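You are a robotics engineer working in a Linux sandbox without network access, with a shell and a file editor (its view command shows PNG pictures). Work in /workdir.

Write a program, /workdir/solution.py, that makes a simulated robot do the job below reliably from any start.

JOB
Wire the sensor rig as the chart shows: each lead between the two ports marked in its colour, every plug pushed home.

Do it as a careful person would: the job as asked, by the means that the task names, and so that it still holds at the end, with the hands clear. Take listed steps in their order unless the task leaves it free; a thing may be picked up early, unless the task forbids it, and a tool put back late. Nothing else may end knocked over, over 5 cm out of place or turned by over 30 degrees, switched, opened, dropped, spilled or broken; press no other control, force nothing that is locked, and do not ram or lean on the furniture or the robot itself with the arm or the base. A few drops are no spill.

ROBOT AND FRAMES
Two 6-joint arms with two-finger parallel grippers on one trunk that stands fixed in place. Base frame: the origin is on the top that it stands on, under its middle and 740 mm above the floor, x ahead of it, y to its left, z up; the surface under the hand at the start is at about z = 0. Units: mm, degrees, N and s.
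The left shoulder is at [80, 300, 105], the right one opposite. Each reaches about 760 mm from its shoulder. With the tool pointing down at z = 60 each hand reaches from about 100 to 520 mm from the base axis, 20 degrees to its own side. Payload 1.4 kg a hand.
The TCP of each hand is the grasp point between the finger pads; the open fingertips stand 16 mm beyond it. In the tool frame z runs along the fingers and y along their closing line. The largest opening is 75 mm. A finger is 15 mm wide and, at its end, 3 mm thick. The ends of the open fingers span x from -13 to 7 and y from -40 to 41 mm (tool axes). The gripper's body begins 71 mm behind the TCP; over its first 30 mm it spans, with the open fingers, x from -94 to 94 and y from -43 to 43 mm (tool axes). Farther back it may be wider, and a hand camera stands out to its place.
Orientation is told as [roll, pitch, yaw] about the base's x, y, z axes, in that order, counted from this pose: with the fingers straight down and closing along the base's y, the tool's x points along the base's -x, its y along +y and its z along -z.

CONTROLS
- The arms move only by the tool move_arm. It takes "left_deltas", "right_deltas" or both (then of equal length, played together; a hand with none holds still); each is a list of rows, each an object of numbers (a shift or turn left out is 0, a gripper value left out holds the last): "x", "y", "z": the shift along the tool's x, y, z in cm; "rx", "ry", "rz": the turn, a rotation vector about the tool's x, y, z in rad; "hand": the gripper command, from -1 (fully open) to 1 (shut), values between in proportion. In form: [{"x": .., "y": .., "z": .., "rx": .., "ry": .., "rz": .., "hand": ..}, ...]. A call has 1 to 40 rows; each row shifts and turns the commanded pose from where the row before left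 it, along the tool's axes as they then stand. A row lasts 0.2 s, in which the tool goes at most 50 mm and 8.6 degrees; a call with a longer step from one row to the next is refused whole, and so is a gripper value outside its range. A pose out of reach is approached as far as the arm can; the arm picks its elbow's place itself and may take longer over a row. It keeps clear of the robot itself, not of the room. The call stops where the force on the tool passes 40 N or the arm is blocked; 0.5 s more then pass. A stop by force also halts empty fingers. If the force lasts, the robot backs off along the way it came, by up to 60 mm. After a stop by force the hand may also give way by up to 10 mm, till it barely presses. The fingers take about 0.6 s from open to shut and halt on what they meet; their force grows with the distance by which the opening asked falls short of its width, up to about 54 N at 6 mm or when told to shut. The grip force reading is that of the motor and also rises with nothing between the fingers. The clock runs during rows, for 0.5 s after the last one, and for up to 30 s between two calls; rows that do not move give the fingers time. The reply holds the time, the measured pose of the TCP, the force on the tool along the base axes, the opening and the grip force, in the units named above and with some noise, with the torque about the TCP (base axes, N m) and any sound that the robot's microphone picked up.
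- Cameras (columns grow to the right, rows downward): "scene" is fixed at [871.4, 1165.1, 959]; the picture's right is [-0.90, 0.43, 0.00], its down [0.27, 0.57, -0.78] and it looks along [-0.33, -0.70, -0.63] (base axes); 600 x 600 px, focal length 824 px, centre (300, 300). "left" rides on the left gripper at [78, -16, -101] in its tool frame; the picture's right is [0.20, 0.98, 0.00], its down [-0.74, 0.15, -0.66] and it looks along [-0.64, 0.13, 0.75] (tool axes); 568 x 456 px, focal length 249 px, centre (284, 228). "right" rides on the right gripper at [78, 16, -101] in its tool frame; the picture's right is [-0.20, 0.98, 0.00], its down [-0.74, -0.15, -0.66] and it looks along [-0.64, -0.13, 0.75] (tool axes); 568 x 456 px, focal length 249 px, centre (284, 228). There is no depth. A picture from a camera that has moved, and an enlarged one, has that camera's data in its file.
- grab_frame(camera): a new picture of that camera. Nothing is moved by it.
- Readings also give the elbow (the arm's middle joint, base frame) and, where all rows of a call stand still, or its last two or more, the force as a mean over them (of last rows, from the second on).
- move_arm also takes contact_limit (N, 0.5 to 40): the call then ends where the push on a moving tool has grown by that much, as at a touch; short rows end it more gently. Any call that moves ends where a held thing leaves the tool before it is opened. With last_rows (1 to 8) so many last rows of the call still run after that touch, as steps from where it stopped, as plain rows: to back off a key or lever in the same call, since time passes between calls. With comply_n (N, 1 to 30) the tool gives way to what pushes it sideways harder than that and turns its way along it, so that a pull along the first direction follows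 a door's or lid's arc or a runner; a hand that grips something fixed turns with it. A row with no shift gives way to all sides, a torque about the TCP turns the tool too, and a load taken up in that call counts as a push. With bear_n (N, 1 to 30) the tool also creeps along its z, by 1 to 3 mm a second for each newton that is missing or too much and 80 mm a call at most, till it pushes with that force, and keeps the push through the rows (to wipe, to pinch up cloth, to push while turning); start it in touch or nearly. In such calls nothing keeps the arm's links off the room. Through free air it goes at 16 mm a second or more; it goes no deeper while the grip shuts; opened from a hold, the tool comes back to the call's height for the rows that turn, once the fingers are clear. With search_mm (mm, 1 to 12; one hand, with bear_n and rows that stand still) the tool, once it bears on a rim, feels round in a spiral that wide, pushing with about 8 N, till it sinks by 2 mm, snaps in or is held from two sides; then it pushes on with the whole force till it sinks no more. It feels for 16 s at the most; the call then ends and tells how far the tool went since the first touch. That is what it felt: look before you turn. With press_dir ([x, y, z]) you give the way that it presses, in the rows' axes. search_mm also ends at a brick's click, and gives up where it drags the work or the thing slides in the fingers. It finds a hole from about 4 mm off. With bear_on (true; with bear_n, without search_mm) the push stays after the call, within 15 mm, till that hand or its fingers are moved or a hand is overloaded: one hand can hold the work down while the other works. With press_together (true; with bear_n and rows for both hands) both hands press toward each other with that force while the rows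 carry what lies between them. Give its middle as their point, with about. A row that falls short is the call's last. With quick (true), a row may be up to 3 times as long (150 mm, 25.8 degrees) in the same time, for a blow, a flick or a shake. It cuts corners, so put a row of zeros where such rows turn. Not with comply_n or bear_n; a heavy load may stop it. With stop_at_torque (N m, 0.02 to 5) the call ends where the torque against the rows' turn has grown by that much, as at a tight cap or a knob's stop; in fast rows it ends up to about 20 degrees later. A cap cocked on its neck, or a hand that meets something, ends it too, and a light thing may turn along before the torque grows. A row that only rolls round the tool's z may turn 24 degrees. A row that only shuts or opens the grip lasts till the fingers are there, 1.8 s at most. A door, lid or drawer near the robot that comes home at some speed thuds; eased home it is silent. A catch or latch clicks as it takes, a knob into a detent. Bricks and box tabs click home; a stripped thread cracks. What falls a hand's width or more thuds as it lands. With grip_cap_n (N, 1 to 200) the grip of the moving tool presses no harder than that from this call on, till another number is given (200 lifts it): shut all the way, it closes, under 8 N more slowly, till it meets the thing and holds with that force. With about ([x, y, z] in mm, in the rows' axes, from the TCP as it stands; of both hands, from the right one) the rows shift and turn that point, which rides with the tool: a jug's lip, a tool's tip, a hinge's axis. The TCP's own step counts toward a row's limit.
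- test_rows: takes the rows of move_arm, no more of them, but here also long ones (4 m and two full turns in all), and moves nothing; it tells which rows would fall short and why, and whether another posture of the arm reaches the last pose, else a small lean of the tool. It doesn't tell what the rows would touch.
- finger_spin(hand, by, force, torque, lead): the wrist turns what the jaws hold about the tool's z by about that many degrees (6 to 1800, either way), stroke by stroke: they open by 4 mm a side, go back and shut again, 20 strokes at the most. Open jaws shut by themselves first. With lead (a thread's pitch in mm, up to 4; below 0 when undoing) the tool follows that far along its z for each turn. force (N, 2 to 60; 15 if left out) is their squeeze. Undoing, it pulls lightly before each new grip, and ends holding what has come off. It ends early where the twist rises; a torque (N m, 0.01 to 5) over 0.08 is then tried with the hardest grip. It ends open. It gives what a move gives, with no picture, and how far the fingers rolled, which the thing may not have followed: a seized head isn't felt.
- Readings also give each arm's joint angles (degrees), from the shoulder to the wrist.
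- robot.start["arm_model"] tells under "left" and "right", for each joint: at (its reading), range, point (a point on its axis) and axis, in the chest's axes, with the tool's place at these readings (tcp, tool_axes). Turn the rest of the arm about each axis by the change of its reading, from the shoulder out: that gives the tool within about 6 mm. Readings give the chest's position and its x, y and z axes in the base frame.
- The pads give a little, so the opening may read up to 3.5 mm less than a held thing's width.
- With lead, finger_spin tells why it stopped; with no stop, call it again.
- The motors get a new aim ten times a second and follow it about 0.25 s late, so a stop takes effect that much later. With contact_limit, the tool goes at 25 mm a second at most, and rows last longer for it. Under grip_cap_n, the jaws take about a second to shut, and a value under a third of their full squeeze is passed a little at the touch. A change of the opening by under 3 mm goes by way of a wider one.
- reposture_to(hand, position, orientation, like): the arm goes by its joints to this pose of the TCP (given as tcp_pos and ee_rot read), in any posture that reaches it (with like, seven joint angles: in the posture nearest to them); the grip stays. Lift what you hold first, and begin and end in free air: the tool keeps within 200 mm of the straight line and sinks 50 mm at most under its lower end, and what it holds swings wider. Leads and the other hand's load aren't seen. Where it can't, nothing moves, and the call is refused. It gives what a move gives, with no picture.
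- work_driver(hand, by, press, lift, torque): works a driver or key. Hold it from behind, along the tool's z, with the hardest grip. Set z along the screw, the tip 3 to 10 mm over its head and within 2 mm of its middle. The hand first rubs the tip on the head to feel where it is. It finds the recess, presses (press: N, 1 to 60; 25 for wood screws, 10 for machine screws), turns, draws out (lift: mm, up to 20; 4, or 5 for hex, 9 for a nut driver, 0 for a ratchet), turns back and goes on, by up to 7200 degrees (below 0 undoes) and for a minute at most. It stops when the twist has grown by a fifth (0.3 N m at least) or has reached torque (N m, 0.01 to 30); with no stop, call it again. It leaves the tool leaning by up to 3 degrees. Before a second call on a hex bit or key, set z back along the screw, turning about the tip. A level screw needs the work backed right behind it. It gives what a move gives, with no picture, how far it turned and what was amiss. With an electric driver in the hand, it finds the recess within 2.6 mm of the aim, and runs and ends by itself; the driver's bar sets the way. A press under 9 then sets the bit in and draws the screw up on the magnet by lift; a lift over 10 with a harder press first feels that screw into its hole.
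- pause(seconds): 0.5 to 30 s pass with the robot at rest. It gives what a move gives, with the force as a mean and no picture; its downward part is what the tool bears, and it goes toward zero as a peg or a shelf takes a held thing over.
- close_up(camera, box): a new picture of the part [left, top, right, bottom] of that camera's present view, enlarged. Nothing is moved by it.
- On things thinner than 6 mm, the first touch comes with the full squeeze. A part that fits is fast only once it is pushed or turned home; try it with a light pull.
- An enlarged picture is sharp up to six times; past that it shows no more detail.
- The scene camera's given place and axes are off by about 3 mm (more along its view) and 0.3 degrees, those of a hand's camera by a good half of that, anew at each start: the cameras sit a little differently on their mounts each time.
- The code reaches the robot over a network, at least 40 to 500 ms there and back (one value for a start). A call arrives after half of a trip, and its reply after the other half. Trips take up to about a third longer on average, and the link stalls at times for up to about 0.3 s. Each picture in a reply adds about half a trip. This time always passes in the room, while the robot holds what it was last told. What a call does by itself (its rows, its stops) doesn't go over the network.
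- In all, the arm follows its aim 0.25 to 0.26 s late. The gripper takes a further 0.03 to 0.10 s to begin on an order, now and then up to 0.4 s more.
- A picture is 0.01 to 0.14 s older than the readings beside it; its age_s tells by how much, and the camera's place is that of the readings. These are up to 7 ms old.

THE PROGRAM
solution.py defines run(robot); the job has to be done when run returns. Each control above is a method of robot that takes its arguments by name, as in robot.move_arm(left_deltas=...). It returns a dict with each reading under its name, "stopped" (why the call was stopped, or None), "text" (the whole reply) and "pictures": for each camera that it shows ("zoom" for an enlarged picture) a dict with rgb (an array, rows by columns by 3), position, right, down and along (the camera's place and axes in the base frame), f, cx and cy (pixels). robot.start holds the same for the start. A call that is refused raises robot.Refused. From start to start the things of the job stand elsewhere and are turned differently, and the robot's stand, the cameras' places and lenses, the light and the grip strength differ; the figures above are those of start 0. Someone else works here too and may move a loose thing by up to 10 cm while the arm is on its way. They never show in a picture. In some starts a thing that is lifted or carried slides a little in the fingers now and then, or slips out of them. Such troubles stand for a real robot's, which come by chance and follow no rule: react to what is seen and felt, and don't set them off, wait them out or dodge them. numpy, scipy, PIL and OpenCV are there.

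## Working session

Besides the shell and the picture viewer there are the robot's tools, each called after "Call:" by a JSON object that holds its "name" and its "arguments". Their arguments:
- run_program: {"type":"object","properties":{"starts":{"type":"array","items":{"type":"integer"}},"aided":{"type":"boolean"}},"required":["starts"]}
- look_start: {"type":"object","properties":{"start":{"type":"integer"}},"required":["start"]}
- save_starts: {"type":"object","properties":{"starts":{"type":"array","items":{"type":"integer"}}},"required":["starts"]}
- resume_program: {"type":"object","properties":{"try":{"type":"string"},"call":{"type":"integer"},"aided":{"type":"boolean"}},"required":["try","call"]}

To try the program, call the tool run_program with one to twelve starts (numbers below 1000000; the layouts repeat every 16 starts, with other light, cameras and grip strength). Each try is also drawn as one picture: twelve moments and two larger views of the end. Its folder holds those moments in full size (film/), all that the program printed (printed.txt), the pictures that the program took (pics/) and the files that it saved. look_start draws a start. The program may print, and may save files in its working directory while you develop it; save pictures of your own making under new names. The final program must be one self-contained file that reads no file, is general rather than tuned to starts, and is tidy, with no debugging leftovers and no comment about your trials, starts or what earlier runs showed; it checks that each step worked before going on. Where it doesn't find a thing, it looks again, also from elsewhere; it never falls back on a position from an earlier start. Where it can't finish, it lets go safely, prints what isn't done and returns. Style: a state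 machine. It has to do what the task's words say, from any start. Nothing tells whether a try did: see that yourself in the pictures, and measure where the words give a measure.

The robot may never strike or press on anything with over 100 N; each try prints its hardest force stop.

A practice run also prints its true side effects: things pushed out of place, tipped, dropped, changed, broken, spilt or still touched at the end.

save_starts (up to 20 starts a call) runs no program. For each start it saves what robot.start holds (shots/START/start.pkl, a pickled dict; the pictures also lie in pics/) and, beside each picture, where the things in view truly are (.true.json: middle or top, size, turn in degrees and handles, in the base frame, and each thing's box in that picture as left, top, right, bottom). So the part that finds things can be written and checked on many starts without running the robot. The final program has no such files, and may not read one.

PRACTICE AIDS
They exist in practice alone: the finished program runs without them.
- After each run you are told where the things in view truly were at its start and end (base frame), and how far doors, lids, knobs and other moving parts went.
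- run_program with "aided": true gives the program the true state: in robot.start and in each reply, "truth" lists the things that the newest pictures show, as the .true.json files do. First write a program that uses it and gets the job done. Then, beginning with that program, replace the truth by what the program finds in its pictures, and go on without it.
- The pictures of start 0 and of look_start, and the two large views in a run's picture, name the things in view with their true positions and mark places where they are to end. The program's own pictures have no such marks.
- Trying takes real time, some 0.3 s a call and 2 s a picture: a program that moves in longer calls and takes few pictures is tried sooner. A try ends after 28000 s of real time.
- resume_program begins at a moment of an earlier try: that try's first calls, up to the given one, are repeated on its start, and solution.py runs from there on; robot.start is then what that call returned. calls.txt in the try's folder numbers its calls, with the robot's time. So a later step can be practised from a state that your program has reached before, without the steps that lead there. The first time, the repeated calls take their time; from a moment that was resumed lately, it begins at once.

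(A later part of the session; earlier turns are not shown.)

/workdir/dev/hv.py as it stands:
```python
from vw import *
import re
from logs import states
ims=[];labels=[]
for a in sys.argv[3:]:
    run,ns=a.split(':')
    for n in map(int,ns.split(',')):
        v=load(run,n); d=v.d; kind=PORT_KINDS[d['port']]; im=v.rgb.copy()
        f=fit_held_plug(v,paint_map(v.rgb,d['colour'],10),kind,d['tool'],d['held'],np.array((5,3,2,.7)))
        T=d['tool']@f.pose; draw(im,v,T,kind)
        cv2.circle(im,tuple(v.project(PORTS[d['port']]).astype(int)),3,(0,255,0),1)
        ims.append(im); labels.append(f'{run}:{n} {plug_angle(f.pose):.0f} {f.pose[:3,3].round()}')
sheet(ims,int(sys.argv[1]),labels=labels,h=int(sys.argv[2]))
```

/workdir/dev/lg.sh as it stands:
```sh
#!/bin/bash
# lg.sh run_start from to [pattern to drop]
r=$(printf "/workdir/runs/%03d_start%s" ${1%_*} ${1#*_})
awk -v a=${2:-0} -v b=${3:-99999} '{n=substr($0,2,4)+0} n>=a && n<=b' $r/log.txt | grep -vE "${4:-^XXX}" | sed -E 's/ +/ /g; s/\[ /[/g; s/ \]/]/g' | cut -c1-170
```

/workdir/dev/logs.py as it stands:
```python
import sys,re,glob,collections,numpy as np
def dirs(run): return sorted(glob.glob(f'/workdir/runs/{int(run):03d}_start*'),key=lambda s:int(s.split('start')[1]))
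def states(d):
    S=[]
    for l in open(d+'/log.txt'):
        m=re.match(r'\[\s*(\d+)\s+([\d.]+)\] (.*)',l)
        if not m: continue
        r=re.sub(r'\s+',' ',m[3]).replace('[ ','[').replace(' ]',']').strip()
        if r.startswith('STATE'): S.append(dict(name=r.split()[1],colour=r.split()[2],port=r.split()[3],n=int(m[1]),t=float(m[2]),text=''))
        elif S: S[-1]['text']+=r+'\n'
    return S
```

```bash
cd /workdir && for s in 8 1 4 9; do echo "== $s"; dev/sm.sh 42_$s 18 720 -t | head -c 4500; done
```

```text
== 8

@18 41s SEARCH red 2 L20:.97(-249,99,6;-12) L21:.97(-241,138,6;-11) @21PICK L23:.95(-242,143,7;-12) H28:95>95c11,12[86.8/89] W(-149,72;0,-39) H45:20>12c2,20[18.6/19] @45LINE_UP H47:13>12c2,21[0.3/1] @47TOUCH *snap* seek[1. -1.2 -9.5] 
@55 99s SEARCH red 8 @55HOIST *pop* ->(-197,-156;-129) H64:10>11c1,13[58.7/57] @64LINE_UP H66:11>10c1,12[0.7/1] @66TOUCH *snap* seek[2. -1. -9.3] 
@74 143s SEARCH red 8 L76:.95(-206,-124,6;-114) @76PICK L78:.75(-204,-123,6;-119) H83:95>96c11,9[89.1/74] W(-153,-66;0,-40) H100:20>31c7,10[39.6/43] W(-175,-74;0,-5) H115:20>31c7,10[40.0/44] @115LINE_UP H117:31>32c7,10[1.3/5] @117TOUCH *snap* seek[0.8 -1.5 -9.3] 
@126 218s SEARCH yellow 1 L128:.89(-256,-12,6;2) L129:.88(-254,27,5;3) @129PICK L131:.90(-252,28,6;3) H136:85>86c12,12[91.2/90] W(-153,-78;0,-30) H153:20>6c5,16[15.7/17] @153LINE_UP H155:7>6c5,16[0.4/2] @155TOUCH *snap* seek[2.8 -0.4 -13.6] 
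@164 274s SEARCH yellow 7 @164HOIST *pop* ->(-139,-195;-107) *pop, pop* H172:10>10c-0,14[59.2/60] @172LINE_UP H174:10>9c0,13[0.7/0] @174TOUCH *snap* seek[2.1 -0.7 -14.1] 
 @183INSPECT S2:.00/0. S8:.00/0. S1:.57/0.2 
@188 323s SEARCH red 2 L190:.96(-190,-146,6;-61) L191:.89(-83,26,46;159) L192:.39(-68,29,14;-8) L193:.49(-94,30,46;160) @193PICK L195:.47(-85,20,26;-176) 
@195 336s SEARCH red 2 L198:.85(-94,5,14;131) @198PICK L200:.75(-92,3,13;130) L202:.42(-93,5,13;125) 
@202 357s SEARCH red 2 L205:.85(-94,4,14;128) @205PICK L207:.89(-90,1,15;127) @211LAY_DOWN ->(-247,68;30) @215PICK L217:.86(-262,58,6;-157) H222:85>88c7,13[93.4/99] W(-153,-66;0,-32) H243:20>6c-2,18[15.2/17] @243LINE_UP H245:6>7c-2,19[0.2/2] @245TOUCH *snap* seek[2.4 -0.5 -9.2] 
@254 445s SEARCH red 8 L256:.97(-192,-108,6;-70) @256PICK L258:.75(-191,-112,7;-72) H262:85>83c7,9[88.1/80] W(-153,-78;0,-27) H278:20>13c1,15[21.8/23] @278LINE_UP H280:13>13c1,15[0.4/1] @280TOUCH *snap* seek[2.1 -1.5 -9.3] 
@287 496s SEARCH yellow 7 L289:.96(-160,-166,5;-83) @289PICK L291:.97(-159,-170,7;-84) H295:85>84c9,11[87.7/90] W(-153,-78;0,-28) H313:20>6c-2,19[15.0/16] @313LINE_UP
== 1

@18 39s SEARCH green 4 L20:.96(280,-126,7;175) L21:.97(283,-86,7;175) @21PICK L23:.97(282,-86,8;175) H28:95>96c8,10[88.2/91] W(153,-66;180,-40) H43:20>8c-2,15[16.8/18] @43LINE_UP H45:8>8c-1,14[0.4/1] @45TOUCH *snap* seek[-1.6 3. -30.3] 
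@54 96s SEARCH green 9 @54HOIST *pop* ->(0,-195;-93) H63:10>10c1,11[59.6/60] @63LINE_UP H65:10>9c2,12[0.4/0] @65TOUCH *snap* seek[1.8 0.5 -30.2] 
@74 141s SEARCH green 9 L76:.87(-27,-119,7;-93) @76PICK L78:.93(-26,-128,25;-95 e-30) H82:85>86c6,11[61.7/60] W(153,-78;180,-30) H95:20>8c-4,14[17.5/18] @95LINE_UP H97:8>8c-4,14[0.2/1] @97TOUCH *snap* seek[-1.7 2.1 -30.2] 
@103 195s SEARCH orange 5 L105:.96(272,64,6;171) L106:.96(270,102,6;167) @106PICK L108:.97(269,104,7;167) H113:85>85c9,12 W(153,-66;180,-29) H128:20>11c0,11 @128LINE_UP H130:11>11c0,11 @130TOUCH seek[3.9 1.3 -1.1] press[0.6 -2.3 1.4] @136LINE_UP H138:11>12c-1,13 @138TOUCH *snap* seek[-0.7 3.2 -13.6] 
@147 274s SEARCH orange 11 L149:.96(282,128,6;56) @149PICK L151:.88(282,129,7;56) @155LAY_DOWN ->(304,103;168) @159PICK L161:.92(314,106,7;40) H166:85>84c14,13 W(153,-66;180,-28) H181:20>6c2,12 @181LINE_UP H183:6>6c2,12 @183TOUCH *snap* seek[-1.4 2.8 -13.6] 
 @189INSPECT S4:.48/-0.5 S9:.42/-1.7 S5:.56/-0.8 S11:.50/-1.2 S4:.86/-0.5 S9:.74/0.2 S11:.86/0.2 
 @199FINISH @200REPORT
== 4

@18 42s SEARCH blue 3 L20:.94(-306,-55,5;-20) L21:.96(-312,-85,5;-13) @21PICK L23:.97(-307,-55,5;-21) @27LAY_DOWN ->(-265,-77;-28) @31PICK L33:.95(-262,-82,5;-27) H38:95>99c7,14[92.3/90] W(-153,-78;0,-37) H57:20>16c-7,26[23.0/24] @57LINE_UP H59:16>19c-8,28[3.3/2] @59TOUCH *snap* seek[-0.2 -0.2 -9.5] 
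@68 120s SEARCH blue 3 @68HOIST *pop* ->(-42,-216;-62) H78:q0.50 10>9c0,14[59.9/60] @78LINE_UP H80:9>8c1,13[1.1/1] @80TOUCH *snap* seek[1.2 0.8 -8.9] 
@89 163s SEARCH blue 3 L91:.82(-112,-179,8;-53 r89) @91PICK L93:.80(-110,-182,8;-54 r86) H98:85>85c12,10[89.6/91] W(-153,-78;0,-23) H119:20>44c5,17[48.1/66] W(-175,-74;0,-5) H131:20>44c5,17[46.6/65] W(-175,-74;0,-5) H142:20>44c5,17[47.0/65] W(-175,-74;0,-5) H154:20>43c5,17[45.5/65] W(-175,-10;0,-10) H169:20>25c1,12[15.3/53] @169LINE_UP H171:25>29c7,12[3.0/37] @171TOUCH seek[-1.4 13.5 -5.1] press[-0.9 14.5 -5.8] seek[-0.9 15.1 -6.3] press[-1.2 15.2 -5.7] press[-1. 16.9 -5.9] @182LINE_UP H184:29>46c6,14[18.2/38] W(-175,-10;0,-10) H197:20>51c7,12[40.6/56] W(-175,-10;0,-10) H208:20>7c9,12[3.6/56] @208LINE_UP H210:7>7c9,12[1.0/61] @210TOUCH seek[-3.5 -0.1 -2.7] press[-1.8 -1.5 0.4] @218LINE_UP @218LAY_DOWN ->(8,-154;-28) @222PICK L224:.00(-2,-175,5;0) 
@224 412s SEARCH blue 3 L227:.65(-27,-109,8;-23 r81) @227PICK L229:.82(-28,-106,8;-24 r78) H239:85>85c5,14[96.6/91] W(-153,-78;20,-23) H258:20>-0c-2,22[8.5/9] @258LINE_UP H260:-0>0c-3,24[0.7/1] @260TOUCH *snap* seek[-0.7 0.4 -9.3] 
@268 492s SEARCH purple 0 L270:.96(247,2,5;179) L271:.96(248,42,5;179) @271PICK L273:.94(248,43,6;179) H278:85>86c6,15[90.8/90] W(153,-66;180,-30) H293:20>19c-8,25[28.0/27] @293LINE_UP
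== 9

@18 43s SEARCH orange 5 L20:.42(263,50,6;4) L23:.53(217,61,6;-170) @23PICK L25:.58(216,62,6;-169) H31:90>90c3,11 W(149,72;180,-34) H46:20>11c-1,12 @46LINE_UP H48:11>11c-1,12 @48TOUCH *snap* seek[1. 1.8 -13.9] 
@54 106s SEARCH orange 11 L56:.93(203,26,6;-165) @56PICK L58:.89(202,26,7;-167) H63:85>86c7,11 W(153,-66;180,-30) H80:20>10c-1,12 @80LINE_UP H82:10>10c-1,12 @82TOUCH *snap* seek[0.6 1.5 -14.] 
@91 163s SEARCH purple 0 L93:.74(276,29,11;177 e-7 r-42) L94:.96(275,-4,5;-176) @94PICK L96:.97(272,37,5;-176) H101:85>88c4,14[91.3/90] W(149,72;-170,-26) H119:20>23c-8,22[31.1/30] @119LINE_UP H121:23>25c-9,24[2.6/0] @121TOUCH !SHORT left hand out of reach, approached as far as the arm can row 10 (row 10: joint 4, 6 at its end (1 is at ! @122BACK_OFF H126:25>24c-8,23[20.5/19] @126LINE_UP H128:24>25c-9,24[1.4/1] @128TOUCH *snap* seek[2.7 1. -8.8] 
@137 238s SEARCH purple 0 L139:.63(242,-30,5;-101) @139PICK L141:.97(242,-31,5;-102) H146:86>86c7,18[91.3/91] W(149,72;-170,-24) H162:q0.29 20>16c-6,27[24.9/27] @162LOST @162LAY_DOWN ->(-58,-255;-111) @166PICK L168:.00(-46,-242,5;-110) 
@168 290s SEARCH purple 0 L171:.94(-8,-218,5;-2) @171PICK L173:.90(-8,-217,5;-3) H178:86>88c9,14[91.9/91] W(-153,-78;0,-32) H196:20>26c-4,27[28.8/27] @196LINE_UP H198:26>26c-4,27[0.2/2] @198TOUCH *snap* seek[-2.8 -0. -9.2] 
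 @207INSPECT S5:.81/1.3 S11:.95/-0.5 S10:.94/1.9 S0:.71/0.3 
 @213FINISH @214REPORT
```

```bash
cd /workdir/dev && python3 hv.py 4 400 42_4:98,119,169,184,208,210 42_2:83,119,121,129,139 42_9:162 42_8:100,117 42_0:122,124 && echo ok; cat hb.py
```

```text
ok
"""benchmark of the held fit: hb.py build | hb.py [tag]"""
from vw import *
import re
from logs import *
def truth_of(d,T,kind):
    t=d['truth']; t=t['things'] if isinstance(t,dict) else t
    c=apply(T,[(kind.tip-10)/2,0,0]); ts=[x for x in t if x['name']==d['colour']+' plug' and 'centre' in x]
    if not ts: return None
    x=min(ts,key=lambda x:np.linalg.norm(apply(d['base'],x['centre'])-c))
    return x if np.linalg.norm(apply(d['base'],x['centre'])-c)<28 else None
if sys.argv[1]=='build':
    L=[]
    for run in sys.argv[2:]:
        for dd in dirs(run):
            seen=[]
            for s in states(dd):
                if s['name'] not in('turn','line_up'): continue
                m=re.search(r'held v(\d+) q (\S+) phi \S+>(\S+)',s['text'])
                if not m: continue
                key=f"{run}_{dd.split('start')[1]}"; v=load(key,int(m[1])); d=v.d; kind=PORT_KINDS[d['port']]
                x=truth_of(d,d['tool']@d['held'],kind)
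                if x is None or d['opening']<5: continue
                el=np.degrees(np.arcsin(d['tool'][2,0])); sig=(s['name'],d['colour'],d['port'],round((x['tilt']-el)/4))
                if sig in seen[-3:]: continue
                seen.append(sig); L.append(dict(key=key,n=int(m[1]),state=s['name'],colour=d['colour'],tilt=x['tilt'],z=x['centre'][2],el=el,logged=float(m[3])))
    pickle.dump(L,open('hb.pkl','wb')); print(len(L)); sys.exit()
L=pickle.load(open('hb.pkl','rb'))[::int(os.environ.get('SKIP',1))]
cv2.setNumThreads(1)
def one(e):
    v=load(e['key'],e['n']); d=v.d; kind=PORT_KINDS[d['port']]
    exp=frame(euler('YX',22-90,90*(abs(d['held'][1,1])<0.7)),(-2,0,14))
    f=fit_held_plug(v,paint_map(v.rgb,d['colour'],10),kind,d['tool'],exp,np.array(SPREAD))
    T=d['tool']@f.pose
    return dict(e,pose=f.pose,q=f.quality,et=np.degrees(np.arccos(-T[2,0]))-e['tilt'],dz=apply(T,[(kind.tip-10)/2,0,0])[2]-e['z'])
SPREAD=eval(os.environ.get('SPREAD','(18,6,5,1)'))
if __name__=='__main__':
    from multiprocessing import Pool
    R=Pool(2).map(one,L); pickle.dump(R,open(f'hb_{sys.argv[1]}.pkl','wb'))
    for st in('turn','line_up'):
        for c in LEAD_COLOURS:
            r=[x for x in R if x['colour']==c and x['state']==st]
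            if not r: continue
            et=np.array([x['et'] for x in r]); dz=np.array([x['dz'] for x in r])
            print(f"{st:8s}{c:7s} n {len(r):3d} tilt err med {np.median(et):5.1f} mad {np.median(abs(et-np.median(et))):4.1f} >10: {np.sum(abs(et)>10):2d} | dz med {np.median(dz):5.1f} mad {np.median(abs(dz-np.median(dz))):4.1f} >4: {np.sum(abs(dz)>4)}")
```

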